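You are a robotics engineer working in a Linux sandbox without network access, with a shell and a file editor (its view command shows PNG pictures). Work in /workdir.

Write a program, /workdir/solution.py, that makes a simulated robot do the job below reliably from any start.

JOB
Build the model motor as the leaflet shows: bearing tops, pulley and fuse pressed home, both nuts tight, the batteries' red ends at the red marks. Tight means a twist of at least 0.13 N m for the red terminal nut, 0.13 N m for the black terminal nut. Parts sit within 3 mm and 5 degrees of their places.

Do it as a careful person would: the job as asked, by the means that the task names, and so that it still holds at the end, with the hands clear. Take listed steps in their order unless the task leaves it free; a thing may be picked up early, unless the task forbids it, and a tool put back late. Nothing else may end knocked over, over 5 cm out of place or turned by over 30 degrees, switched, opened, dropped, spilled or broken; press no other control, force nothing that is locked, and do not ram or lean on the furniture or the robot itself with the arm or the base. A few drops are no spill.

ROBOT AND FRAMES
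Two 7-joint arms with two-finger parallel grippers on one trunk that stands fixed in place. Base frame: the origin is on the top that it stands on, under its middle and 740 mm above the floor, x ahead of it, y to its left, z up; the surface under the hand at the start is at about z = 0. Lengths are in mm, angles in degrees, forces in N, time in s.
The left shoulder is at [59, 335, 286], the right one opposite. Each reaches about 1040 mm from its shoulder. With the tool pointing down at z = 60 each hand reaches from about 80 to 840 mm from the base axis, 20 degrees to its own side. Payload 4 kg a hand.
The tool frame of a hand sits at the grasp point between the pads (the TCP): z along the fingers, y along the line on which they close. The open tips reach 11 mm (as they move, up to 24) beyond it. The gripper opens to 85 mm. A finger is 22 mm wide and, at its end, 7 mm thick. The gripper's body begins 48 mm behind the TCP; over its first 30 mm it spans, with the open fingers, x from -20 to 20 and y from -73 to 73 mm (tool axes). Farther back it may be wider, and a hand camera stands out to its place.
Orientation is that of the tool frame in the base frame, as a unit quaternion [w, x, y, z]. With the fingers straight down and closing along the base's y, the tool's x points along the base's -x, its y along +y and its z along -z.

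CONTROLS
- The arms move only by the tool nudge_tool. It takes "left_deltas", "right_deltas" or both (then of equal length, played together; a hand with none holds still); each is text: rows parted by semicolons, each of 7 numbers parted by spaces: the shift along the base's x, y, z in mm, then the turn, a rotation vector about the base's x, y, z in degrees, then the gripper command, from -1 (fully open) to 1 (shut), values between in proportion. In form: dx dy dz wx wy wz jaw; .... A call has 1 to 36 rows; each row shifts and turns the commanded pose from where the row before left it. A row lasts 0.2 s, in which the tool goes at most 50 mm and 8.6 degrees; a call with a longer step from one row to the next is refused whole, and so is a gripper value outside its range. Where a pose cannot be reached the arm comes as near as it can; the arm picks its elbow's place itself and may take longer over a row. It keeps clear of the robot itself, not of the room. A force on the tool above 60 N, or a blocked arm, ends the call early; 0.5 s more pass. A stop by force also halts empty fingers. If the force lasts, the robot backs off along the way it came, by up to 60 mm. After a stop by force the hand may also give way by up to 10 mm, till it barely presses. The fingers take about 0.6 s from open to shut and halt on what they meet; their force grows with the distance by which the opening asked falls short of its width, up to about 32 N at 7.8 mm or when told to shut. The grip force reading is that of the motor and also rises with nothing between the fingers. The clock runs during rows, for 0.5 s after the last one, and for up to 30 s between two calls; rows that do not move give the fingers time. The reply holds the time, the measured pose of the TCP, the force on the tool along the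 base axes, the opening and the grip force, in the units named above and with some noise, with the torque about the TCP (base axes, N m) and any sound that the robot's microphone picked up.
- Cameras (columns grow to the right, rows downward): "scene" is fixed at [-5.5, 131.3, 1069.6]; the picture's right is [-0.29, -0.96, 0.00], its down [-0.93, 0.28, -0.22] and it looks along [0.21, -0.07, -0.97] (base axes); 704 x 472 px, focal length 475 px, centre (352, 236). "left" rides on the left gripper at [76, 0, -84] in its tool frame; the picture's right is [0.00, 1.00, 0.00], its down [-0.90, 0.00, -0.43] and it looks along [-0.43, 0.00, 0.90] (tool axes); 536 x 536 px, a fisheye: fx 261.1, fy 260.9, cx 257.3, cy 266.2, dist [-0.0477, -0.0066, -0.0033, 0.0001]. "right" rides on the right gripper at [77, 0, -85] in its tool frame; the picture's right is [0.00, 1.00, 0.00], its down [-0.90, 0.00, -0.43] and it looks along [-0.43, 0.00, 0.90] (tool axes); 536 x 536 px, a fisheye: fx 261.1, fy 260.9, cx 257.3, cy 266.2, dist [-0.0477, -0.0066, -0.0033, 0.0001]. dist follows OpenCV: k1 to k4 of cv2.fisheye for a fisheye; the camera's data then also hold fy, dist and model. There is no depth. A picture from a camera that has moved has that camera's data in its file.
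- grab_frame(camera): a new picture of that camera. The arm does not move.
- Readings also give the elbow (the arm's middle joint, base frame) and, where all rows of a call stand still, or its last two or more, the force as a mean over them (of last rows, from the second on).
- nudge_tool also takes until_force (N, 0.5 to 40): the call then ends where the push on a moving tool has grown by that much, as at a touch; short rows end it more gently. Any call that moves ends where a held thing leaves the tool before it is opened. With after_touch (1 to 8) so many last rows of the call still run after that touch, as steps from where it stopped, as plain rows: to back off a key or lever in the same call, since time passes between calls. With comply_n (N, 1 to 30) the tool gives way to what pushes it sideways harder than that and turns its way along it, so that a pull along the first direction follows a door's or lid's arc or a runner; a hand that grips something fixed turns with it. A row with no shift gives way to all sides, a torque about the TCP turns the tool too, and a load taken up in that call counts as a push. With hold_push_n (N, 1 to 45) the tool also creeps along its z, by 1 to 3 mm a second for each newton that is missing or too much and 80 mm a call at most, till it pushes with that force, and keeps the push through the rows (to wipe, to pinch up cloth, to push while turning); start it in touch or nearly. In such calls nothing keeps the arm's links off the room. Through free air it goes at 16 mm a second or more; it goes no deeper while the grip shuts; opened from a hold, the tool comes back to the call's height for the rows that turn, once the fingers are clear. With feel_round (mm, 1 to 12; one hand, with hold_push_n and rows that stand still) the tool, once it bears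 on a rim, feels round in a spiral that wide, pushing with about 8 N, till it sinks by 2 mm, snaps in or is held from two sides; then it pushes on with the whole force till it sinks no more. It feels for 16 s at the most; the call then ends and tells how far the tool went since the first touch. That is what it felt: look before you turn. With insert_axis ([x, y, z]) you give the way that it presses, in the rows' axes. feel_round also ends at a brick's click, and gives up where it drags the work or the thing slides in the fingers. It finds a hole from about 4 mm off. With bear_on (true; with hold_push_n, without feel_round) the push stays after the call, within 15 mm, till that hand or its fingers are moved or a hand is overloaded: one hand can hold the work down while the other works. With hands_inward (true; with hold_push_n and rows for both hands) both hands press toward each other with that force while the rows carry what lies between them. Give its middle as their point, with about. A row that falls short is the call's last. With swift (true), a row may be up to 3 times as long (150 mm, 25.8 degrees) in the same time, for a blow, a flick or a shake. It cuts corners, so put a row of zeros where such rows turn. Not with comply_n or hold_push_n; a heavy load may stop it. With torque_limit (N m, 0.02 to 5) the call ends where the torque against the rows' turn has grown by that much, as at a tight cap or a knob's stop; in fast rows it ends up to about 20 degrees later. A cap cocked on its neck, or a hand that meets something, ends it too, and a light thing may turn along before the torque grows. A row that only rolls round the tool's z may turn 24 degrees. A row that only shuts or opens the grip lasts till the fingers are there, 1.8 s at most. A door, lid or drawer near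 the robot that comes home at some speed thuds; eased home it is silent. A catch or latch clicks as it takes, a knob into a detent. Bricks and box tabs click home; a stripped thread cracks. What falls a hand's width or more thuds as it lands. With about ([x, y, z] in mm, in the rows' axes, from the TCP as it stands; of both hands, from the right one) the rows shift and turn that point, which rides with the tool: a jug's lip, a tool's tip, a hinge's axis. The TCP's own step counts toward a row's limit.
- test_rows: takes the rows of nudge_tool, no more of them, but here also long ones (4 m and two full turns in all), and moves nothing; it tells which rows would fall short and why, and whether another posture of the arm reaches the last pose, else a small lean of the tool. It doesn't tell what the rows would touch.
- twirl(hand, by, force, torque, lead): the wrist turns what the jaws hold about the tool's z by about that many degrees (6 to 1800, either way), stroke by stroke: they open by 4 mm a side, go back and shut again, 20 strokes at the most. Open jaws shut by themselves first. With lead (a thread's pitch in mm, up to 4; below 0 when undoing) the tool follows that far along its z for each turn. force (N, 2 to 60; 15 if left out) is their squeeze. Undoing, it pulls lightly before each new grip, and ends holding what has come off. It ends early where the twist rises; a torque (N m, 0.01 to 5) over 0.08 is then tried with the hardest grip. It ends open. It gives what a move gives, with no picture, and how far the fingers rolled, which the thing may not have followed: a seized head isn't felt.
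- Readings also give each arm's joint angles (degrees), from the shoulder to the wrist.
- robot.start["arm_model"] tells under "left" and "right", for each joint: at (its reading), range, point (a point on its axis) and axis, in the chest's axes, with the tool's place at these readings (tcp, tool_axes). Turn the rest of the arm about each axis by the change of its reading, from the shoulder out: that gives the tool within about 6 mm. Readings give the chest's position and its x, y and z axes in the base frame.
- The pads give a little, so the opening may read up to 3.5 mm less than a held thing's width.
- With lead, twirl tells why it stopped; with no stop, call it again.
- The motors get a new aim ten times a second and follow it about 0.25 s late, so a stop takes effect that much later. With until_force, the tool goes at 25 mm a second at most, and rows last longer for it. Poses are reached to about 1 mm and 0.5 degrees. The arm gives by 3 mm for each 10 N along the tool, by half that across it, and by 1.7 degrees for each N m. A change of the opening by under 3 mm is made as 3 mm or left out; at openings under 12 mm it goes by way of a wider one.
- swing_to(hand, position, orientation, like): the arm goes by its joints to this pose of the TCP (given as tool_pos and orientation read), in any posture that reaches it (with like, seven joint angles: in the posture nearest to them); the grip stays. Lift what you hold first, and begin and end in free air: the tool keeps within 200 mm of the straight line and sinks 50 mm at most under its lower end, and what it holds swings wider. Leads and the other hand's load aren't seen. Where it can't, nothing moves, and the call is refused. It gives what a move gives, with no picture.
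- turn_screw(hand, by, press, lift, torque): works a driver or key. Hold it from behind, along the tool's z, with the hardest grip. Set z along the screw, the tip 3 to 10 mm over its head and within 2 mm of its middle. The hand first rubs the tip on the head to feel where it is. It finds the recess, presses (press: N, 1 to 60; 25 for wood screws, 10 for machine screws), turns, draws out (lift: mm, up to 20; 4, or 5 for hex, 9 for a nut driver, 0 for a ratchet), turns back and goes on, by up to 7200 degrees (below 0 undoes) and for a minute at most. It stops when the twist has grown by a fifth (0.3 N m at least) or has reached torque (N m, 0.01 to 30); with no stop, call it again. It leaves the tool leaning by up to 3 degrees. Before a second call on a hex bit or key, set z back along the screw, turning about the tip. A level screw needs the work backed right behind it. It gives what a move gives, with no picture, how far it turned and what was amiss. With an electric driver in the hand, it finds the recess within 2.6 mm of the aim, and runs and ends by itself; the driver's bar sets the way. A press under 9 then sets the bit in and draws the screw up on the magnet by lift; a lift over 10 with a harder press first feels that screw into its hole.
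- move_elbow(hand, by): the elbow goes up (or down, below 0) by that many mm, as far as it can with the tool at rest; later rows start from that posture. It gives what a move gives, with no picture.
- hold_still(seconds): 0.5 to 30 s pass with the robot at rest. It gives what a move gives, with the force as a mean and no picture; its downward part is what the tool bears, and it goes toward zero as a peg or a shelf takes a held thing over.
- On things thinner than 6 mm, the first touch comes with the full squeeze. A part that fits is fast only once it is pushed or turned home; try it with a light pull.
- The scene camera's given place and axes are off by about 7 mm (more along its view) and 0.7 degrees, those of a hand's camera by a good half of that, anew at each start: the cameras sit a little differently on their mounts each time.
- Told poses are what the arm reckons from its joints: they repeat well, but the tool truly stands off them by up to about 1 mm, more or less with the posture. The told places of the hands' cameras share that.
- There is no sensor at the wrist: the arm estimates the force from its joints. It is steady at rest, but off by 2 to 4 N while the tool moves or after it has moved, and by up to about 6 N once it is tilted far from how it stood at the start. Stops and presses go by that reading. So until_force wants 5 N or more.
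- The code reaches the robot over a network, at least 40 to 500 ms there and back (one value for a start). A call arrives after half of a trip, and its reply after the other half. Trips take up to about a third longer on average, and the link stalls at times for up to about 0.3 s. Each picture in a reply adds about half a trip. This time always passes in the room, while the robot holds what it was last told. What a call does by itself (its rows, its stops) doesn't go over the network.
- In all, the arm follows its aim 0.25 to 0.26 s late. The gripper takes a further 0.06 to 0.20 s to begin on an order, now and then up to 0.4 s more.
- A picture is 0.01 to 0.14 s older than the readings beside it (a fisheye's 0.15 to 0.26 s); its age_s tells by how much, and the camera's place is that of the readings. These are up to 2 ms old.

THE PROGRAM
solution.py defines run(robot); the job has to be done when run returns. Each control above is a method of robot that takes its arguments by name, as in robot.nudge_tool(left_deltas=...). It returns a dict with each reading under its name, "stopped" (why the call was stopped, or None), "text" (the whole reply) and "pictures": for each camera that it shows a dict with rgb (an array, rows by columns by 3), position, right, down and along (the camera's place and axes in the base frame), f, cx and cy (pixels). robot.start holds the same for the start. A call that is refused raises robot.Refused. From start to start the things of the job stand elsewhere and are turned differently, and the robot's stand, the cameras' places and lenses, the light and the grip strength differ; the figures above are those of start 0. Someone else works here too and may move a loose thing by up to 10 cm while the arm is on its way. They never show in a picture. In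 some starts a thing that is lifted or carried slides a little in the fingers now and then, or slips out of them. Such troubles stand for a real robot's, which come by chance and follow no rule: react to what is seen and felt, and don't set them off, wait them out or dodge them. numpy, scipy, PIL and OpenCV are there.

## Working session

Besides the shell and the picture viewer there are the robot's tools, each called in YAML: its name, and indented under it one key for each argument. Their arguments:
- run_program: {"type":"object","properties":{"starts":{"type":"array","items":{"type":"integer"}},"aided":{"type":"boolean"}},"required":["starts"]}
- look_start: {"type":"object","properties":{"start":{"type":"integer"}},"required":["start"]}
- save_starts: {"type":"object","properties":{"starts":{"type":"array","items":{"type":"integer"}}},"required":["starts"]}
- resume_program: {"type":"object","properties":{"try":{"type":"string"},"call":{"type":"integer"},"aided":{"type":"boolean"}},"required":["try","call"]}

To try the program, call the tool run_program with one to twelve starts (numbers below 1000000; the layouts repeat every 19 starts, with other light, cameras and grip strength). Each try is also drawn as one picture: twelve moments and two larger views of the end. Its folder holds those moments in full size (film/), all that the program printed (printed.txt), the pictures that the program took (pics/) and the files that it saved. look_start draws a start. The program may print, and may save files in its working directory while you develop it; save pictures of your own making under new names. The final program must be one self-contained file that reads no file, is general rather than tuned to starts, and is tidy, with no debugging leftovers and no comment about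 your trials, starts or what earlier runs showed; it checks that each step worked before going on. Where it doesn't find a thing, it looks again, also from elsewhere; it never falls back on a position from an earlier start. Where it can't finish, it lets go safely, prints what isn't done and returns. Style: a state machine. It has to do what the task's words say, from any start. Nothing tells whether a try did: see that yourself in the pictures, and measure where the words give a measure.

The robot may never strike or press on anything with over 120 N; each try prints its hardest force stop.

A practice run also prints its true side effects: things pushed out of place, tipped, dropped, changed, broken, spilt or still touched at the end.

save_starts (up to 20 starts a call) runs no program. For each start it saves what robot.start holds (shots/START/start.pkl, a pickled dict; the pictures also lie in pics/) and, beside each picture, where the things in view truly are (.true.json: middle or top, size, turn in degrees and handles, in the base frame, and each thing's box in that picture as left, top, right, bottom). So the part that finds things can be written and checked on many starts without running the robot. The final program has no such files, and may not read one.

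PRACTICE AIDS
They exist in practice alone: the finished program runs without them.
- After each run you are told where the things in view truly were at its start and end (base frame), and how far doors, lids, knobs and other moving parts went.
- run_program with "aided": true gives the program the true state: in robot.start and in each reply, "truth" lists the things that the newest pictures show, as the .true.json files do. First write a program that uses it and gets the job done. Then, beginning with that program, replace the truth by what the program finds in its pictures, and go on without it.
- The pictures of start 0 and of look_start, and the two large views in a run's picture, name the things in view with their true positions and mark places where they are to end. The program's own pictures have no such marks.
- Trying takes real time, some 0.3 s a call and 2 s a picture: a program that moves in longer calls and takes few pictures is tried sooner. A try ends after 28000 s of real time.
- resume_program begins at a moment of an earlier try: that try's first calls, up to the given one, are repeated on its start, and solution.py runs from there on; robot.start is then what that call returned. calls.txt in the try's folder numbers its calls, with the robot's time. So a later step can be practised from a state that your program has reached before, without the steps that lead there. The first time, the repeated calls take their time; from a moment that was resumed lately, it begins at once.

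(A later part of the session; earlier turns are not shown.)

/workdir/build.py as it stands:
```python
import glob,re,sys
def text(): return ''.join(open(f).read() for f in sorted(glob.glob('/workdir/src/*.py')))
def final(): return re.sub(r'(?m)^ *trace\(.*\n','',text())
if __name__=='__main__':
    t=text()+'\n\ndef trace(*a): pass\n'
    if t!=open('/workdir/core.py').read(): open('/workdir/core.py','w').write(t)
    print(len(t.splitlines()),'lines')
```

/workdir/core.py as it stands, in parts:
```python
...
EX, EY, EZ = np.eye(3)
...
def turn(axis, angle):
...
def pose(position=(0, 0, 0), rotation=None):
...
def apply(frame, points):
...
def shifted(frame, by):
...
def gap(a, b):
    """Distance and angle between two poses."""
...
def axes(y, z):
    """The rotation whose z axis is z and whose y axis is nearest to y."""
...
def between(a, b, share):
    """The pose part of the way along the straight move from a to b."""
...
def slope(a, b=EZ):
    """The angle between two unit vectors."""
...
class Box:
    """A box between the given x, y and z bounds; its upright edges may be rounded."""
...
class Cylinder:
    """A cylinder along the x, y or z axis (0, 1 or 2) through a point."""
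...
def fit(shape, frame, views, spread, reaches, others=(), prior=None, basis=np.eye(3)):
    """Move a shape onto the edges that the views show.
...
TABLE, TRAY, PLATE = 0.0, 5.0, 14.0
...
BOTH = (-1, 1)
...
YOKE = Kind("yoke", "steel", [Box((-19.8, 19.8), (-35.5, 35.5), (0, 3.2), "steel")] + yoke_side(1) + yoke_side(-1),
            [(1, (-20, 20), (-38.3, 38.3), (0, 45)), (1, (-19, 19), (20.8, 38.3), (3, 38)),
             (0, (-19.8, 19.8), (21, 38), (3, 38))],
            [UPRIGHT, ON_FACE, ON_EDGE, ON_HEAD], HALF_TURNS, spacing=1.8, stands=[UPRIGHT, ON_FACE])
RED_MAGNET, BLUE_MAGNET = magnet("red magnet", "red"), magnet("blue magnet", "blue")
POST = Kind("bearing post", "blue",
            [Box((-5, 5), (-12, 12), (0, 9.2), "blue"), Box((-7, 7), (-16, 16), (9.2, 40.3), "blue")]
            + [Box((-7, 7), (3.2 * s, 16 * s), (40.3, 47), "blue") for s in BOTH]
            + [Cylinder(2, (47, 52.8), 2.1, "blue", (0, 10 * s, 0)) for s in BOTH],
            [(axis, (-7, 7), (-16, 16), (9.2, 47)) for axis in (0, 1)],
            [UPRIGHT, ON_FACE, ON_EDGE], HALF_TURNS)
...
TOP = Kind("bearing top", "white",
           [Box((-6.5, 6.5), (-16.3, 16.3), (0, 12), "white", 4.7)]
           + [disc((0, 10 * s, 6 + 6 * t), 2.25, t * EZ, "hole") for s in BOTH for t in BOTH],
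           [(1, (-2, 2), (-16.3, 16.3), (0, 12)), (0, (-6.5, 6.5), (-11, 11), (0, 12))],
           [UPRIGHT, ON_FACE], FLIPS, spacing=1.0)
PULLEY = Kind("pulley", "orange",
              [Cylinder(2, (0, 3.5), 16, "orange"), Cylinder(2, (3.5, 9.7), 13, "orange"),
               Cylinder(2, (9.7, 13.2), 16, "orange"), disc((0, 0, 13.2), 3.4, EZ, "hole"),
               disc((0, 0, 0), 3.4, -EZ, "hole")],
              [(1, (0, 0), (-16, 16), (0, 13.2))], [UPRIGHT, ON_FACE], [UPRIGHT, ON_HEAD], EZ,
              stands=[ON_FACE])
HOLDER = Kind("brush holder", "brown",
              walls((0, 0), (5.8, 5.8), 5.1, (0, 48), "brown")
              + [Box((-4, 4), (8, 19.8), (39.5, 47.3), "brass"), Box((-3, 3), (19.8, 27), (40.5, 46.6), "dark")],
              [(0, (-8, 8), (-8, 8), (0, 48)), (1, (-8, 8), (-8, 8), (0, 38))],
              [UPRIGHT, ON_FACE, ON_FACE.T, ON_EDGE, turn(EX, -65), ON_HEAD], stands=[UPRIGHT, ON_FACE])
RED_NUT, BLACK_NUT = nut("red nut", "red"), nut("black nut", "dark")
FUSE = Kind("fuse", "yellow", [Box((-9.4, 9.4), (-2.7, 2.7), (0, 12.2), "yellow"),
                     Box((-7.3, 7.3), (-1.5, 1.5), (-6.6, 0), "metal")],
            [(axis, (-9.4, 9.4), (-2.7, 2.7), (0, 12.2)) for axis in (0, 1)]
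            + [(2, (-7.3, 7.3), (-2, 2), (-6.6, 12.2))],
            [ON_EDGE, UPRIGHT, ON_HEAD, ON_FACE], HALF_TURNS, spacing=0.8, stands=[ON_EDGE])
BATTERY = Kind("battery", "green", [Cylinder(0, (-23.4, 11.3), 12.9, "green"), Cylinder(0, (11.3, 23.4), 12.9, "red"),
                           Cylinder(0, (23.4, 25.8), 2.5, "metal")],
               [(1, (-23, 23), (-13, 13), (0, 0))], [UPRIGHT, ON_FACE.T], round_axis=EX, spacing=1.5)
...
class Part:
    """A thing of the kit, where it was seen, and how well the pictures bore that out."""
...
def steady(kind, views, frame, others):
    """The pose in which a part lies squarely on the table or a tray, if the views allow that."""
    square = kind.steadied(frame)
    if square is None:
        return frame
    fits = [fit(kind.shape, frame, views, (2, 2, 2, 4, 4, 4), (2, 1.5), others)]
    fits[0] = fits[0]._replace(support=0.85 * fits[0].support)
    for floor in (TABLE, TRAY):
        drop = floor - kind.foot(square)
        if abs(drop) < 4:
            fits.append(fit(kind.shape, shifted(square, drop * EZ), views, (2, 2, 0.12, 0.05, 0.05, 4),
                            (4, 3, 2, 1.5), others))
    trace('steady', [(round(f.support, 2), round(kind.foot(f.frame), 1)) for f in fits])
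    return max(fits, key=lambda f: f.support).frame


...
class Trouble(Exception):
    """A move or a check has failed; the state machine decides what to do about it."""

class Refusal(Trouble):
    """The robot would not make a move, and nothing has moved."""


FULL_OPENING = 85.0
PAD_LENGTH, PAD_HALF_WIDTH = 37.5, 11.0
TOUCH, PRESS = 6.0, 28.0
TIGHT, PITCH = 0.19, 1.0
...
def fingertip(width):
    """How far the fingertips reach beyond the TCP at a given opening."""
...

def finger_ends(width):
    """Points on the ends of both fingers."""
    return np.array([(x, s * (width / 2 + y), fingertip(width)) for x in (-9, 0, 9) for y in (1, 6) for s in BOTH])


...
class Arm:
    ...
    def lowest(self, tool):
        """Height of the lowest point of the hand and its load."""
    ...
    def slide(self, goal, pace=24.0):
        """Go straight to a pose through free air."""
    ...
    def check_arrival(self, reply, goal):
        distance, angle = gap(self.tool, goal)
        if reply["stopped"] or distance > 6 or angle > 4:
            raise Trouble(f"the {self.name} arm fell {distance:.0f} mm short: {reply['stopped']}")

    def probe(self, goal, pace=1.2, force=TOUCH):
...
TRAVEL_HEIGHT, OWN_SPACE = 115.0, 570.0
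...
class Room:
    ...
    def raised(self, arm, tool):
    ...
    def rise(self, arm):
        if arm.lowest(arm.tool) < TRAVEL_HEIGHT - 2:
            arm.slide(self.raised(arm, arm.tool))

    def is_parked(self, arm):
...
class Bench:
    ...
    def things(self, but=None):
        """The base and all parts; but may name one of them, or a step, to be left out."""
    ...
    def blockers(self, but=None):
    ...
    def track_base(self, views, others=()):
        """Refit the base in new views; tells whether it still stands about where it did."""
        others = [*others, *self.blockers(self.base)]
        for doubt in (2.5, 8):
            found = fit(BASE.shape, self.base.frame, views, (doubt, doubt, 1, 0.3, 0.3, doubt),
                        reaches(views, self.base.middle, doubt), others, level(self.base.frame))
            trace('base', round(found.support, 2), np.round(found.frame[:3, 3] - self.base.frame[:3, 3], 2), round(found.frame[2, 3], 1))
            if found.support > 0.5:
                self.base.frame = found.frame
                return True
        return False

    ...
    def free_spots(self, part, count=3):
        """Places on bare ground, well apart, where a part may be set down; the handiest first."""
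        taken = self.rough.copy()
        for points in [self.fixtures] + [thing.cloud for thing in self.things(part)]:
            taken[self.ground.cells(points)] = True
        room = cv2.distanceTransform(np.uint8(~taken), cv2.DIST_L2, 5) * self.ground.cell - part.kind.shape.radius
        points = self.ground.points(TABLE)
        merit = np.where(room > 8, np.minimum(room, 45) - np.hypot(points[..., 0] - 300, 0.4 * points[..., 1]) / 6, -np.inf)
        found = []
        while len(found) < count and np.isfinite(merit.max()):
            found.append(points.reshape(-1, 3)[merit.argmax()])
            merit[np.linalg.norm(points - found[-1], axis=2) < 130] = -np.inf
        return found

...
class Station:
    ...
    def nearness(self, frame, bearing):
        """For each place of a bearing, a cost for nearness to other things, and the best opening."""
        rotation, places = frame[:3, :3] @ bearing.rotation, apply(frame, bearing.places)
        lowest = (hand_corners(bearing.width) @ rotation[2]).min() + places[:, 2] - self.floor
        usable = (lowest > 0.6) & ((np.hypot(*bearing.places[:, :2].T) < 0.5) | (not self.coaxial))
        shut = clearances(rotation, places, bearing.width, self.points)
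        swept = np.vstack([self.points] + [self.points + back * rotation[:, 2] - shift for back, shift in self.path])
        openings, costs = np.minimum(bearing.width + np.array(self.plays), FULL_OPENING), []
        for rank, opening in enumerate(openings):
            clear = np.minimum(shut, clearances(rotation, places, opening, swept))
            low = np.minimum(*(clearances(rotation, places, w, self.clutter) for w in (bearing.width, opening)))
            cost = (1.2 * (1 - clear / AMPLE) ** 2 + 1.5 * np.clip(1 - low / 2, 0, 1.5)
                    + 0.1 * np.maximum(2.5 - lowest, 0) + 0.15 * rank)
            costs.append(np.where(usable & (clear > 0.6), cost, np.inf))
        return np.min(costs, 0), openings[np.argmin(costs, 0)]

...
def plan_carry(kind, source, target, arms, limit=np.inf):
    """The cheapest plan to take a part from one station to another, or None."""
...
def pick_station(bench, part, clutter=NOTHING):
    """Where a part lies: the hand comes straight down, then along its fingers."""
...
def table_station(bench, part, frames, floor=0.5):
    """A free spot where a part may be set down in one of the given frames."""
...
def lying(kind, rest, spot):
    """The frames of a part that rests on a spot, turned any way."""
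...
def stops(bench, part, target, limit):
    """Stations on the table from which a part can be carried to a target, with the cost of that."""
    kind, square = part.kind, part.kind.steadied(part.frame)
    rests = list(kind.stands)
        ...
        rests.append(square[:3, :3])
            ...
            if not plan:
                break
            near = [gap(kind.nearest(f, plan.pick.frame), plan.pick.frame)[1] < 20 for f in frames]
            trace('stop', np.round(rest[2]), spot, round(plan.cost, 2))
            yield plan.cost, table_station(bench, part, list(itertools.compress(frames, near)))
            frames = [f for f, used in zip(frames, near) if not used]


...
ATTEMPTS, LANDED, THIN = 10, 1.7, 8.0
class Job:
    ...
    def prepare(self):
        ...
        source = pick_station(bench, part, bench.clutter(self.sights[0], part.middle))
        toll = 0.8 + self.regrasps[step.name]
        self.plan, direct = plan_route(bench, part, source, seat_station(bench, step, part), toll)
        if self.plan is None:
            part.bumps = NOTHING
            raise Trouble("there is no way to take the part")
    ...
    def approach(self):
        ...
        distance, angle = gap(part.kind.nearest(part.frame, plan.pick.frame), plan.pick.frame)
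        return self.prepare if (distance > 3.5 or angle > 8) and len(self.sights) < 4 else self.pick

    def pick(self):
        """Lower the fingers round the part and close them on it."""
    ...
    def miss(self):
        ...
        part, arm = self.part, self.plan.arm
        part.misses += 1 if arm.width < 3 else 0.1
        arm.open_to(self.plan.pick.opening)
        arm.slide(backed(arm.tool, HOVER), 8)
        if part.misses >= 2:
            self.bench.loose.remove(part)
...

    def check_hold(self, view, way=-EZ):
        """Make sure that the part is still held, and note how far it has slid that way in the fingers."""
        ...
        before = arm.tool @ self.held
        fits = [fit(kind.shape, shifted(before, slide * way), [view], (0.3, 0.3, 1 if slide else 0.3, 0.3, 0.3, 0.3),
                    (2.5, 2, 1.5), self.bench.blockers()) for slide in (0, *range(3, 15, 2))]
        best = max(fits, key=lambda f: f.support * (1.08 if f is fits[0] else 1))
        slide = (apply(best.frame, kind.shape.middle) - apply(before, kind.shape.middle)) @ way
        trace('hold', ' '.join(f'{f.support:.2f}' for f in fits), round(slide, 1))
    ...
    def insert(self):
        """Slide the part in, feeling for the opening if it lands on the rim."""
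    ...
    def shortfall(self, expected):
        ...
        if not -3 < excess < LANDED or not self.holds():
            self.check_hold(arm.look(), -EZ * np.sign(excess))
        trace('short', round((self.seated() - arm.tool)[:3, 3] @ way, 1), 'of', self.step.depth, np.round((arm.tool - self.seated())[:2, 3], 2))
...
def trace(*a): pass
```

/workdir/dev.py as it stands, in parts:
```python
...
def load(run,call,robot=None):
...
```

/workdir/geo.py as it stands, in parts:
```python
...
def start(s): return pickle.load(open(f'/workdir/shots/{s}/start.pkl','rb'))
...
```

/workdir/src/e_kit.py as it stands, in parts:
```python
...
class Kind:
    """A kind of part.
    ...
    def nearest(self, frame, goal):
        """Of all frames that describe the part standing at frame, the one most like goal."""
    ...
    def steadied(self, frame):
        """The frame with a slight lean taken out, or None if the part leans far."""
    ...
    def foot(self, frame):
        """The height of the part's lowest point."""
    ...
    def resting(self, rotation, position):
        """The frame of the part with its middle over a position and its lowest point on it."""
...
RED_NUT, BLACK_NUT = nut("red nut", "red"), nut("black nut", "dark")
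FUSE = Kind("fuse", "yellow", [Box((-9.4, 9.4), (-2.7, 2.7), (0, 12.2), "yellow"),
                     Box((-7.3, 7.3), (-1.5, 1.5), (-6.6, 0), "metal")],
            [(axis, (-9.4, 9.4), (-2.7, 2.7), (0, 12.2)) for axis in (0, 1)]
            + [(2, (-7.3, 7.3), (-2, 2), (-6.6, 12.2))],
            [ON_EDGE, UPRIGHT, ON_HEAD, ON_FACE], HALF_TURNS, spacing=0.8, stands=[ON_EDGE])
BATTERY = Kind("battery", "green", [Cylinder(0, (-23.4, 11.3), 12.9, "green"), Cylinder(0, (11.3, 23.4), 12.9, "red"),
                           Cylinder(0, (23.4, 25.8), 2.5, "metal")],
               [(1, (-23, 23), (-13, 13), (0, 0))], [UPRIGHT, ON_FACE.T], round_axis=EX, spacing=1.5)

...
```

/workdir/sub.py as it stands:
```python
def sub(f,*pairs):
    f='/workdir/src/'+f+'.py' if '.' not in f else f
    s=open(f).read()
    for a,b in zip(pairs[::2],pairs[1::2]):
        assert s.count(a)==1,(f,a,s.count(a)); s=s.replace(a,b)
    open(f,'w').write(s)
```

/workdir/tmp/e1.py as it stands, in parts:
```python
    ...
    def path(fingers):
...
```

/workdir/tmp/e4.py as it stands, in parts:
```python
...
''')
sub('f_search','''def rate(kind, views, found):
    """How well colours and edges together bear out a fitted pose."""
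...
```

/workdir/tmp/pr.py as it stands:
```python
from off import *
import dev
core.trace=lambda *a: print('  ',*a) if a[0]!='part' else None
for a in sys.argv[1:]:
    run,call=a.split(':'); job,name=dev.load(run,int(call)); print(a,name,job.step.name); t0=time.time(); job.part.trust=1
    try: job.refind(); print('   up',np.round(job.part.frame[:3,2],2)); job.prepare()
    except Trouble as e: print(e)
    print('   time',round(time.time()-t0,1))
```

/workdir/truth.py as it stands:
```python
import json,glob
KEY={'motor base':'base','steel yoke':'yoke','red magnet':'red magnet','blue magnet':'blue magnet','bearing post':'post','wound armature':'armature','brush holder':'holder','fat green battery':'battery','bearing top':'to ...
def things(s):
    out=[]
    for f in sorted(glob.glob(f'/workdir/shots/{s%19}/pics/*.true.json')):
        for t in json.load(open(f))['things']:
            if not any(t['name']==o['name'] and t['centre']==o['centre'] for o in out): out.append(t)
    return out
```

View /workdir/tmp/a.png

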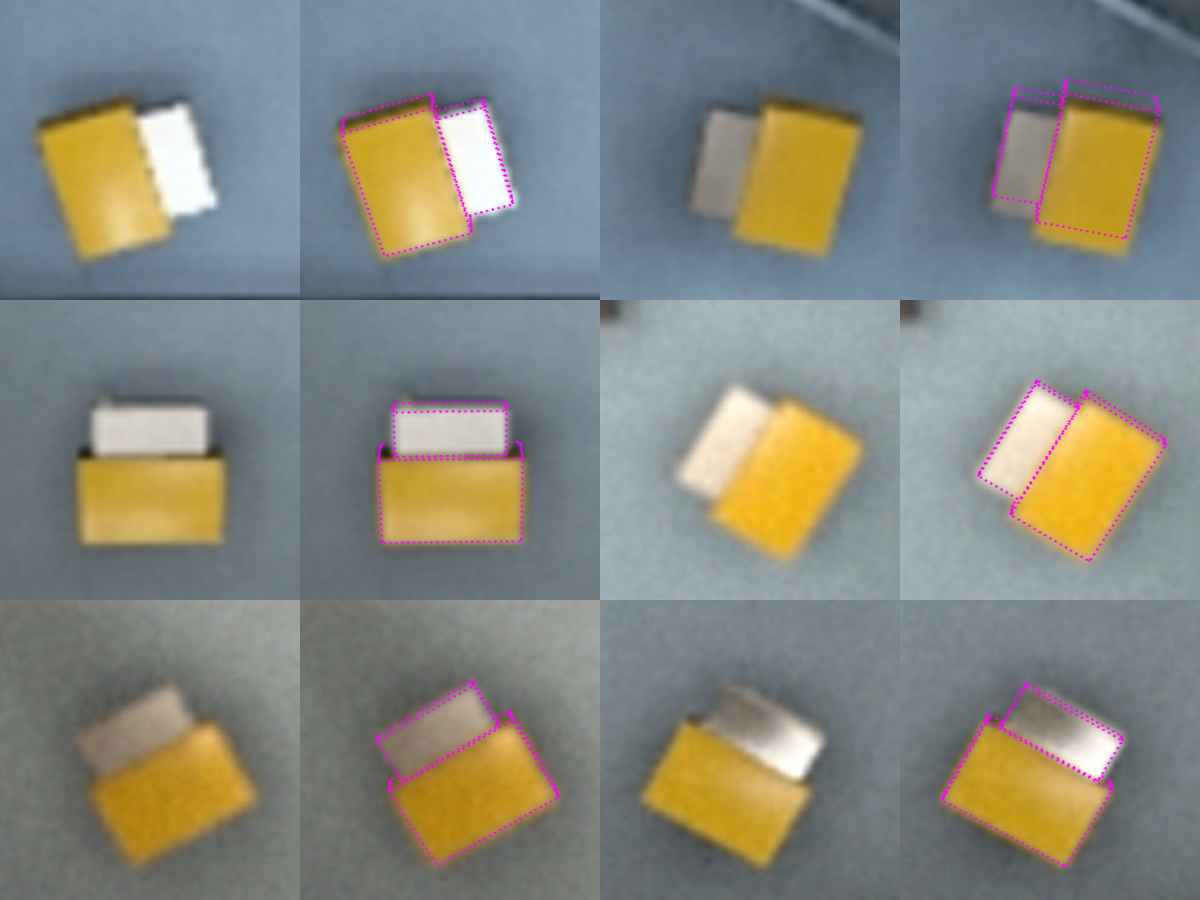

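```bash
cd /workdir && cat > tmp/e5.py <<'E'
import sys; sys.path.insert(0,'/workdir')
from sub import sub
sub('e_kit','''FUSE = Kind("fuse", "yellow", [Box((-9.4, 9.4), (-2.7, 2.7), (0, 12.2), "yellow"),
                     Box((-7.3, 7.3), (-1.5, 1.5), (-6.6, 0), "metal")],
            [(axis, (-9.4, 9.4), (-2.7, 2.7), (0, 12.2)) for axis in (0, 1)]''',
'''FUSE = Kind("fuse", "yellow",
            [Box((-9.4, 9.4), (-3, 3), (0, 12.2), "yellow"), Box((-7.3, 7.3), (-1.5, 1.5), (-6.6, 0), "metal")],
            [(axis, (-9.4, 9.4), (-3, 3), (0, 12.2)) for axis in (0, 1)]''',
'''BATTERY = Kind("battery", "green", [Cylinder(0, (-23.4, 11.3), 12.9, "green"), Cylinder(0, (11.3, 23.4), 12.9, "red"),
                           Cylinder(0, (23.4, 25.8), 2.5, "metal")],''',
'''BATTERY = Kind("battery", "green",
               [Cylinder(0, (-23.4, 11.3), 12.9, "green"), Cylinder(0, (11.3, 23.4), 12.9, "red"),
                Cylinder(0, (23.4, 25.8), 2.5, "metal")],''')
sub('f_search','''    fits = [fit(kind.shape, frame, views, (2, 2, 2, 4, 4, 4), (2, 1.5), others)]
    fits[0] = fits[0]._replace(support=0.85 * fits[0].support)
    for floor in (TABLE, TRAY):
        drop = floor - kind.foot(square)
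        if abs(drop) < 4:
            fits.append(fit(kind.shape, shifted(square, drop * EZ), views, (2, 2, 0.12, 0.05, 0.05, 4),
                            (4, 3, 2, 1.5), others))
    trace('steady', [(round(f.support, 2), round(kind.foot(f.frame), 1)) for f in fits])
    return max(fits, key=lambda f: f.support).frame
''','''    fits = [(0.85, fit(kind.shape, frame, views, (2, 2, 2, 4, 4, 4), (2, 1.5), others))]
    for floor in (TABLE, TRAY):
        drop = floor - kind.foot(square)
        if abs(drop) < 4:
            fits.append((1 - (drop / 12) ** 2, fit(kind.shape, shifted(square, drop * EZ), views,
                                                   (2, 2, 0.12, 0.05, 0.05, 4), (4, 3, 2, 1.5), others)))
    trace('steady', [(round(f.support, 2), round(kind.foot(f.frame), 1)) for _, f in fits])
    return max(fits, key=lambda f: f[0] * f[1].support)[1].frame
''')
sub('g_arm','''class Refusal(Trouble):
    """The robot would not make a move, and nothing has moved."""
''','''class Refusal(Trouble):
    """The robot would not make a move, and nothing has moved."""


class Overreach(Trouble):
    """The arm could not follow a move to its end."""
''','''        if reply["stopped"] or distance > 6 or angle > 4:
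            raise Trouble(f"the {self.name} arm fell {distance:.0f} mm short: {reply['stopped']}")
''','''        if reply["stopped"]:
            raise Trouble(f"the {self.name} arm was {reply['stopped']}")
        if distance > 6 or angle > 4:
            raise Overreach(f"the {self.name} arm fell {distance:.0f} mm short")
''','''    return np.array([(x, s * (width / 2 + y), fingertip(width)) for x in (-9, 0, 9) for y in (1, 6) for s in BOTH])
''','''    return np.array([(x, side * (width / 2 + y), fingertip(width) - back)
                     for x in (-9, 0, 9) for y in (1, 6) for side in BOTH])
''','def finger_ends(width):\n    """Points on the ends of both fingers."""','def finger_ends(width, back=0.0):\n    """Points across both fingers, a distance back from their tips."""')
sub('h_room','''        if arm.lowest(arm.tool) < TRAVEL_HEIGHT - 2:
            arm.slide(self.raised(arm, arm.tool))
''','''        """Lift a hand to the travel height; where its joints give out, the tool is turned more upright."""
        for share in (0, 0.4, 1):
            with suppress(Overreach):
                if arm.lowest(arm.tool) < TRAVEL_HEIGHT - 2:
                    upright = pose(arm.tool[:3, 3], axes(arm.tool[:3, 1], -EZ))
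                    arm.slide(self.raised(arm, between(arm.tool, upright, share)))
                return
        raise Trouble(f"the {arm.name} hand cannot be lifted")
''')
sub('i_bench','''            if found.support > 0.5:
                self.base.frame''','''            if found.support > (0.4 if gap(found.frame, self.base.frame)[0] < 1.5 else 0.5):
                self.base.frame''',
'''        for points in [self.fixtures] + [thing.cloud for thing in self.things(part)]:''','''        for points in [self.fixtures] + [thing.cloud for thing in self.things()]:''')
sub('j_grasp','np.clip(1 - low / 2, 0, 1.5)','np.clip(1 - low / 2, 0, 2.5)',
'''            near = [gap(kind.nearest(f, plan.pick.frame), plan.pick.frame)[1] < 20 for f in frames]
''','''            apart = np.array([gap(kind.nearest(frame, plan.pick.frame), plan.pick.frame)[1] for frame in frames])
''','''list(itertools.compress(frames, near)))
            frames = [f for f, used in zip(frames, near) if not used]''','''list(itertools.compress(frames, apart < 5)))
            frames = list(itertools.compress(frames, apart > 20))''')
sub('k_job','''        return self.prepare if (distance > 3.5 or angle > 8) and len(self.sights) < 4 else self.pick
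''','''        if max(distance / 3.5, angle / 8) < len(self.sights) / 2:
            return self.pick
        if len(self.sights) > 5:
            raise Trouble("the pictures do not agree on how the part lies")
        return self.prepare
''','''        part.misses += 1 if arm.width < 3 else 0.1
''','''        part.misses += 1 if arm.width < 3 else 0.1
        if arm.width > self.plan.width + 2:
            part.bumps = np.vstack([part.bumps] + [apply(arm.tool, finger_ends(arm.width, back)) for back in (0, 3)])
''','def check_hold(self, view, way=-EZ):','def check_hold(self, view, way=-EZ, most=13):',
'''        fits = [fit(kind.shape, shifted(before, slide * way), [view], (0.3, 0.3, 1 if slide else 0.3, 0.3, 0.3, 0.3),
                    (2.5, 2, 1.5), self.bench.blockers()) for slide in (0, *range(3, 15, 2))]
        best = max(fits, key=lambda f: f.support * (1.08 if f is fits[0] else 1))
''','''        slides = np.r_[0, 3:most + 1:2]
        fits = [fit(kind.shape, shifted(before, slide * way), [view], (0.3, 0.3, 1 if slide else 0.3, 0.3, 0.3, 0.3),
                    (2.5, 2, 1.5), self.bench.blockers()) for slide in slides]
        best = fits[np.argmax([f.support for f in fits] * (1 - 0.05 * np.sqrt(slides)))]
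''','''-EZ * np.sign(excess))''','''-EZ * np.sign(excess), abs(excess) + 1)''',
'''        toll = 0.8 + self.regrasps[step.name]
''','''        toll = 0.8 + self.regrasps[step.name]
        if toll > ATTEMPTS:
            raise Trouble("no grasp is good enough")
''')
E
python tmp/e5.py && python build.py; grep -n "no way to take" runs/022_start20/log.txt | head -3;  grep "== prepare fuse" runs/022_start20/log.txt | sed -n '1p;2p;$p'
```

```text
2476 lines
421:[539 753s] TROUBLE there is no way to take the part
2069:[2492 4331s] TROUBLE there is no way to take the part
2103:[2502 4405s] TROUBLE there is no way to take the part
[706 1228s] == prepare fuse
[740 1311s] == prepare fuse
[2542 4637s] == prepare fuse
```

```bash
cd /workdir && ./lg 022_start20 2470 2503 "steady|base 0" | head -50; ./lg 022_start20 528 552 "steady|base 0"; ls runs/022_start20/ck | grep -E "^(0706|0740|2492|0539)"
```

```text
2472 stock [('fuse', 0.49, ([459., 130., 12.]))] []
2482 stock [] []
2482 == choose fuse
2482 == sight fuse
2492 refind (0.53, ([459.2, 129.2, 11.4]), ([0.4, 4.1]), 1.6)
2492 == prepare fuse
2492 first 0.0 None
2492 stop [0. 1. 0.] [429. -49. 0.] 5.45
2492 stop [0. 1. 0.] [429. -49. 0.] 5.48
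2492 stop [0. 1. 0.] [168. -82. 0.] 5.32
2492 stop [0. 1. 0.] [168. -82. 0.] 5.46
2492 stop [0. 1. 0.] [450. 113. 0.] 5.24
2492 stop [0. 1. 0.] [450. 113. 0.] 5.38
2492 first 57.04 None
2492 first 57.12 None
2492 first 57.18 None
2492 first 57.25 None
2492 first 57.26 None
2492 first 57.28 None
2492 stop [0. 1. 0.] [429. -49. 0.] 2.17
2492 stop [0. 1. 0.] [429. -49. 0.] 2.17
2492 stop [0. 1. 0.] [168. -82. 0.] 2.28
2492 stop [0. 1. 0.] [168. -82. 0.] 2.28
2492 stop [0. 1. 0.] [450. 113. 0.] 2.17
2492 stop [0. 1. 0.] [450. 113. 0.] 2.17
2492 first 110.14 None
2492 first 110.14 None
2492 first 110.14 None
2492 first 110.14 None
2492 first 110.2 None
2492 first 110.2 None
2492 TROUBLE there is no way to take the part
2492 == recover fuse
2493 == take_stock fuse
2493 stock [] []
2493 == choose fuse
2493 == sight fuse
2502 refind (0.57, ([459. , 129.1, 12.1]), ([2.6, 1.1]), 2.5)
2502 == prepare fuse
2502 first 0.0 None
2502 stop [0. 1. 0.] [429. -49. 0.] 5.45
2502 stop [0. 1. 0.] [429. -49. 0.] 5.48
2502 stop [0. 1. 0.] [168. -82. 0.] 5.32
2502 stop [0. 1. 0.] [168. -82. 0.] 5.46
2502 stop [0. 1. 0.] [450. 113. 0.] 5.24
2502 stop [0. 1. 0.] [450. 113. 0.] 5.38
2502 first 57.04 None
2502 first 57.12 None
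2502 first 57.18 None
2502 first 57.25 None
535 check red side brush holder [(0.64, 0.6), (0.66, 1.6), (0.66, 2.1)] [-0.3 -0.3 0.1]
535 == choose red side brush holder
535 == sight black side brush holder
539 refind (0.78, ([ 290.4, -329.2, 28.5]), ([ 45.9, 178.6]), 4.5)
539 T part err [ 0.5 -0. 0. ] tilt 0 180
539 == prepare black side brush holder
539 first 0.0 None
539 stop [0. 0. 1.] [129. -88. 0.] 0.36
539 stop [0. 0. 1.] [129. -88. 0.] 0.36
539 stop [0. 0. 1.] [441. -43. 0.] 0.36
539 stop [0. 0. 1.] [441. -43. 0.] 0.36
539 stop [0. 0. 1.] [ 87. 107. 0.] 0.36
539 stop [0. 0. 1.] [ 87. 107. 0.] 0.36
539 first 1.16 None
539 first 1.16 None
539 first 1.16 None
539 first 1.16 None
539 first 1.16 None
539 first 1.16 None
539 stop [0. 0. 1.] [129. -88. 0.] 0.35
539 stop [0. 0. 1.] [129. -88. 0.] 0.35
539 stop [0. 0. 1.] [441. -43. 0.] 0.35
539 stop [0. 0. 1.] [441. -43. 0.] 0.35
539 stop [0. 0. 1.] [ 87. 107. 0.] 0.77
539 stop [0. 0. 1.] [ 87. 107. 0.] 0.77
539 stop [-1. 0. 0.] [129. -88. 0.] 3.31
539 stop [-1. 0. 0.] [129. -88. 0.] 3.46
539 stop [-1. 0. 0.] [441. -43. 0.] 3.31
539 stop [-1. 0. 0.] [441. -43. 0.] 3.47
539 stop [-1. 0. 0.] [ 87. 107. 0.] 3.79
539 stop [-1. 0. 0.] [ 87. 107. 0.] 4.24
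539 first 2.17 None
539 first 2.17 None
539 first 2.17 None
539 first 2.17 None
539 first 2.42 None
539 first 2.42 None
539 first 3.95 None
539 first 3.95 None
539 first 4.04 None
539 first 4.04 None
539 first 4.24 None
539 first 4.51 None
539 TROUBLE there is no way to take the part
539 == recover black side brush holder
540 == take_stock black side brush holder
540 stock [] []
540 == choose black side brush holder
540 == sight black side brush holder
550 refind (0.71, ([ 290.5, -328.9, 29.7]), ([ 47.3, 179.7]), 5.7)
550 T part err [0.5 0.1 0.1] tilt 0 0
550 == prepare black side brush holder
550 first 0.0 0.75
550 plan left 0.75 16.0 30 [8, 7] [ 0. -1.3 49.6] 
550 == approach black side brush holder
0539_102.pkl
0539_103.pkl
0706_137.pkl
0706_138.pkl
0740_143.pkl
0740_144.pkl
2492_451.pkl
2492_452.pkl
```

```bash
cd /workdir && ./py tmp/pr.py 022_start20:706 022_start20:2492 022_start20:539 2>&1 | cut -c1-200
```

```text
022_start20:706 prepare fuse
   refind (np.float64(0.83), array([456.1, 376.3,   8.5]), array([0.6, 2.7]), 5.3)
   steady [(0.88, 5.1), (0.86, 5.0)]
   up [0.96 0.3  0.  ]
   first 0.0 None
   stop [0. 1. 0.] [429. -49.   0.] 5.29
   stop [0. 1. 0.] [429. -49.   0.] 5.35
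   stop [0. 1. 0.] [168. -82.   0.] 5.22
   stop [0. 1. 0.] [168. -82.   0.] 5.35
   stop [0. 1. 0.] [450. 113.   0.] 5.13
   stop [0. 1. 0.] [450. 113.   0.] 5.19
   first 5.93 2.28
   first 5.99 None
   first 6.02 None
   first 6.09 None
   first 6.15 None
   first 6.15 None
   plan left 2.28 18.8 33 [0, 0] [-1.7 22.4  2.8] STAGE
   time 24.2
022_start20:2492 prepare fuse
   refind (np.float64(0.5), array([459.2, 129.2,  11.7]), array([2.3, 2.7]), 1.9)
   steady [(0.67, 1.9), (0.56, 0.1), (0.48, 5.0)]
   up [-0.03 -0.04 -1.  ]
no grasp is good enough
   time 0.3
022_start20:539 prepare black side brush holder
   refind (np.float64(0.79), array([ 290.4, -329.3,   28.4]), array([0.6, 0.1]), 4.4)
   steady [(0.85, 4.8), (0.85, 5.0)]
   up [-0. -0. -1.]
   first 0.0 None
   stop [0. 0. 1.] [129. -88.   0.] 0.36
   stop [0. 0. 1.] [129. -88.   0.] 0.36
   stop [0. 0. 1.] [441. -43.   0.] 0.36
   stop [0. 0. 1.] [441. -43.   0.] 0.36
   stop [0. 0. 1.] [ 87. 107.   0.] 0.36
   stop [0. 0. 1.] [ 87. 107.   0.] 0.36
   first 1.16 None
   first 1.16 None
   first 1.16 None
   first 1.16 None
   first 1.16 None
   first 1.16 None
   stop [0. 0. 1.] [129. -88.   0.] 0.35
   stop [0. 0. 1.] [129. -88.   0.] 0.35
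   stop [0. 0. 1.] [441. -43.   0.] 0.35
   stop [0. 0. 1.] [441. -43.   0.] 0.35
   stop [0. 0. 1.] [ 87. 107.   0.] 0.78
   stop [0. 0. 1.] [ 87. 107.   0.] 0.78
   stop [-1.  0.  0.] [129. -88.   0.] 3.82
   stop [-1.  0.  0.] [129. -88.   0.] 4.61
   stop [-1.  0.  0.] [441. -43.   0.] 3.82
   stop [-1.  0.  0.] [441. -43.   0.] 3.97
   stop [-1.  0.  0.] [ 87. 107.   0.] 4.72
   stop [-1.  0.  0.] [ 87. 107.   0.] 5.34
   first 2.17 None
   first 2.17 None
   first 2.17 None
   first 2.17 None
   first 2.43 None
   first 2.43 None
   first 4.25 None
   first 4.25 None
   first 4.34 None
   first 4.73 None
   first 4.8 None
   first 5.17 None
there is no way to take the part
   time 8.0
```

```bash
cd /workdir && cat > tmp/e6.py <<'E'
import sys; sys.path.insert(0,'/workdir')
from sub import sub
sub('j_grasp','''    The part may be set down on the table up to twice, at a toll, to be taken anew."""''',
'''    The part may be set down on the table up to twice, at a toll, to be taken anew. If even so
    there is no way, any carry to a free spot will do for a start."""''',
'''                         key=lambda entry: entry[0])
    return best
''','''                         key=lambda entry: entry[0])
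    for rest, spot in itertools.product(part.kind.stands, bench.free_spots(part)):
        if best[0] is None:
            anyhow = table_station(bench, part, lying(part.kind, rest, spot))
            best = plan_carry(part.kind, source, anyhow, bench.room.arms), False
    return best
''')
E
python tmp/e6.py; sed -i 's/job.part.trust=1$/job.part.trust=1; job.regrasps.clear()/' tmp/pr.py; ./py tmp/pr.py 022_start20:2492 022_start20:539 2>&1 | grep -v "first\|stop" | cut -c1-200; ./sl 022_start21 "red nut" | head -12; cat solution.py
```

```text
022_start20:2492 prepare fuse
   refind (np.float64(0.5), array([459.2, 129.2,  11.7]), array([2.3, 2.7]), 1.9)
   steady [(0.67, 1.9), (0.56, 0.1), (0.48, 5.0)]
   up [-0.03 -0.04 -1.  ]
there is no way to take the part
   time 37.0
022_start20:539 prepare black side brush holder
   refind (np.float64(0.79), array([ 290.4, -329.3,   28.4]), array([0.6, 0.1]), 4.4)
   steady [(0.85, 4.8), (0.85, 5.0)]
   up [-0. -0. -1.]
there is no way to take the part
   time 9.8
570 check black side brush holder [(0.74, 0.6), (0.61, 3.3), (0.76, 1.4)] [-0.5 0. 0.1]
574 refind (0.85, ([ 257.4, -300.2, 8.2]), ([1. , 1.6]), 0.9)
574 plan left 3.5 18.6 33 [0, 0] [-0. 0. 28.4] 
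580 refind (0.87, ([ 257. , -300.6, 6.9]), ([0.6, 1.1]), -0.4)
580 == pick red nut
584 closed 20.7 18.6 [ 1. -0.2 -0.4]
586 TROUBLE the fingers did not close on the part
592 refind (0.83, ([ 258.1, -301.5, 7.9]), ([1.2, 3.4]), 0.4)
592 plan left 3.51 18.6 33 [0, 0] [-0. 0. 28.4] 
598 refind (0.86, ([ 257.9, -301.5, 7.6]), ([0.8, 2.6]), 0.1)
598 == pick red nut
602 closed 23.9 18.6 [ 0.4 -0.1 -0. ]
import sys; sys.path.insert(0,'/workdir'); import dev
def run(robot): dev.main(robot)
```

```bash
cd /workdir && cat > tmp/oh.py <<'E'
from off import *
import dev
job,name=dev.load('022_start20',2492); b=job.bench; b.loose=[]
for kind,rests in ((HOLDER,None),(FUSE,None),(RED_NUT,None),(POST,None),(YOKE,None),(RED_MAGNET,None),(TOP,None),(BATTERY,None),(PULLEY,None)):
    for rest in kind.rests:
        part=Part(kind,kind.resting(turn(EZ,20)@rest,(430,-50,0))); b.loose=[part]
        out=[]
        for st in kind.stands:
            p=plan_carry(kind,pick_station(b,part),table_station(b,part,lying(kind,st,(170,-82,0))),job.arms)
            out.append(p and (round(p.cost,1),[round(slope(-(s.frame @ p.grasp)[:3, 2])) for s in (p.pick, p.place)]))
        print(kind.name,np.round(rest[2],1),out,flush=True)
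E
./py tmp/oh.py;  ./py tmp/pr.py 022_start21:574 022_start21:592 2>&1 | cut -c1-200
```

```text
brush holder [0. 0. 1.] [(np.float64(0.4), [0, 0]), (np.float64(2.7), [45, 45])]
brush holder [-1.  0.  0.] [None, (np.float64(0.5), [0, 0])]
brush holder [1. 0. 0.] [(np.float64(2.7), [45, 45]), None]
brush holder [0. 1. 0.] [(np.float64(2.9), [38, 53]), None]
brush holder [ 0.  -0.9  0.4] [(np.float64(1.6), [35, 30]), None]
brush holder [ 0.  0. -1.] [None, (np.float64(2.9), [38, 52])]
fuse [0. 1. 0.] [(np.float64(2.0), [0, 0])]
fuse [0. 0. 1.] [(np.float64(4.9), [38, 52])]
fuse [ 0.  0. -1.] [None]
fuse [-1.  0.  0.] [(np.float64(5.7), [30, 60])]
red nut [0. 0. 1.] [(np.float64(0.8), [0, 0]), (np.float64(4.5), [30, 60])]
red nut [-1.  0.  0.] [None, (np.float64(1.2), [0, 0])]
red nut [-0.7  0.   0.7] [(np.float64(2.0), [15, 30]), (np.float64(2.1), [8, 37])]
red nut [-0.7  0.  -0.7] [None, (np.float64(2.2), [15, 30])]
red nut [ 0.  0. -1.] [None, (np.float64(5.7), [30, 60])]
bearing post [0. 0. 1.] [(np.float64(0.3), [0, 0])]
bearing post [-1.  0.  0.] [None]
bearing post [0. 1. 0.] [(np.float64(2.6), [38, 53])]
yoke [0. 0. 1.] [(np.float64(0.7), [0, 0]), (np.float64(2.9), [45, 45])]
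yoke [-1.  0.  0.] [None, (np.float64(0.7), [0, 0])]
yoke [0. 1. 0.] [(np.float64(2.9), [45, 45]), None]
yoke [ 0.  0. -1.] [None, (np.float64(3.0), [45, 45])]
red magnet [0. 0. 1.] [(np.float64(0.3), [0, 0])]
red magnet [0. 1. 0.] [(np.float64(3.4), [30, 60])]
red magnet [-1.  0.  0.] [(np.float64(2.6), [38, 52])]
bearing top [0. 0. 1.] [(np.float64(0.7), [0, 0])]
bearing top [-1.  0.  0.] [None]
battery [0. 0. 1.] [(np.float64(0.7), [8, 7])]
battery [1. 0. 0.] [(np.float64(2.7), [45, 45])]
pulley [0. 0. 1.] [(np.float64(3.6), [53, 37])]
pulley [-1.  0.  0.] [(np.float64(0.9), [8, 7])]
022_start21:574 prepare red nut
   refind (np.float64(0.85), array([ 257.2, -300.3,    7.6]), array([0.3, 0.7]), 0.3)
   steady [(0.86, 0.3), (0.86, 0.0)]
   up [0. 0. 1.]
   first 0.0 5.0
   stop [0. 0. 1.] [372.  -4.   0.] 1.09
   stop [0. 0. 1.] [369. 161.   0.] 1.09
   stop [0. 0. 1.] [ 423. -355.    0.] 1.09
   first 1.89 3.35
   first 1.89 None
   first 1.89 None
   plan left 3.35 18.6 33 [0, 0] [ 4.4  0.  27.1] STAGE
   time 11.3
022_start21:592 prepare red nut
   refind (np.float64(0.83), array([ 258.3, -301.5,    8.7]), array([1.7, 3.6]), 1.1)
   steady [(0.85, 0.7), (0.77, 0.0), (0.74, 5.0)]
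   up [ 0. -0.  1.]
   first 0.0 5.01
   stop [0. 0. 1.] [372.  -4.   0.] 1.09
   stop [0. 0. 1.] [369. 161.   0.] 1.09
   stop [0. 0. 1.] [ 423. -355.    0.] 1.09
   first 1.89 3.39
   first 1.89 None
   first 1.89 None
   plan left 3.39 18.6 33 [0, 0] [ 7.   0.  27.1] STAGE
   time 11.5
```

```bash
cd /workdir && cat > tmp/e7.py <<'E'
import sys; sys.path.insert(0,'/workdir')
from sub import sub
sub('j_grasp','''def stops(bench, part, target, limit):
    """Stations on the table from which a part can be carried to a target, with the cost of that."""
    kind, square = part.kind, part.kind.steadied(part.frame)
    rests = list(kind.stands)
    if square is not None and all(gap(kind.nearest(frame, square), square)[1] > 20
                                  for rest in rests for frame in lying(kind, rest, (0, 0, 0))):
        rests.append(square[:3, :3])
    for rest, spot in itertools.product(rests, bench.free_spots(part)):
        frames = lying(kind, rest, spot)
        for _ in range(2):
''','''def layings(bench, part):
    """Lists of frames for a part on free spots: as it may be stood, and as it lies now."""
    kind, square = part.kind, part.kind.steadied(part.frame)
    rests = list(kind.stands)
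    if square is not None and all(gap(kind.nearest(frame, square), square)[1] > 20
                                  for rest in rests for frame in lying(kind, rest, (0, 0, 0))):
        rests.append(square[:3, :3])
    return [lying(kind, rest, spot) for rest, spot in itertools.product(rests, bench.free_spots(part))]


def stops(bench, part, target, limit):
    """Stations on the table from which a part can be carried to a target, with the cost of that."""
    kind = part.kind
    for frames in layings(bench, part):
        for _ in range(2):
''','''            trace('stop', np.round(rest[2]), spot, round(plan.cost, 2))''','''            trace('stop', np.round(frames[0][2, :3]), np.round(frames[0][:2, 3]), round(plan.cost, 2))''',
'''    for rest, spot in itertools.product(part.kind.stands, bench.free_spots(part)):
        if best[0] is None:
            anyhow = table_station(bench, part, lying(part.kind, rest, spot))
            best = plan_carry(part.kind, source, anyhow, bench.room.arms), False
    return best
''','''    if least < np.inf:
        return best
    plans = (plan_carry(part.kind, source, table_station(bench, part, frames), bench.room.arms)
             for frames in layings(bench, part))
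    return next(filter(None, plans), None), False
''','targets, best, least = [(0.0, seat)], (None, True), np.inf','targets, best, least = [(0.0, seat)], None, np.inf')
E
python tmp/e7.py; ./py tmp/pr.py 022_start20:539 2>&1 | grep -v "first\|stop" | cut -c1-200; python build.py
```

```text
022_start20:539 prepare black side brush holder
   refind (np.float64(0.79), array([ 290.4, -329.3,   28.4]), array([0.6, 0.1]), 4.4)
   steady [(0.85, 4.8), (0.85, 5.0)]
   up [-0. -0. -1.]
   plan left 0.56 16.0 30 [8, 7] [ 0.  -1.3 -1.6] STAGE
   time 11.5
2486 lines
```

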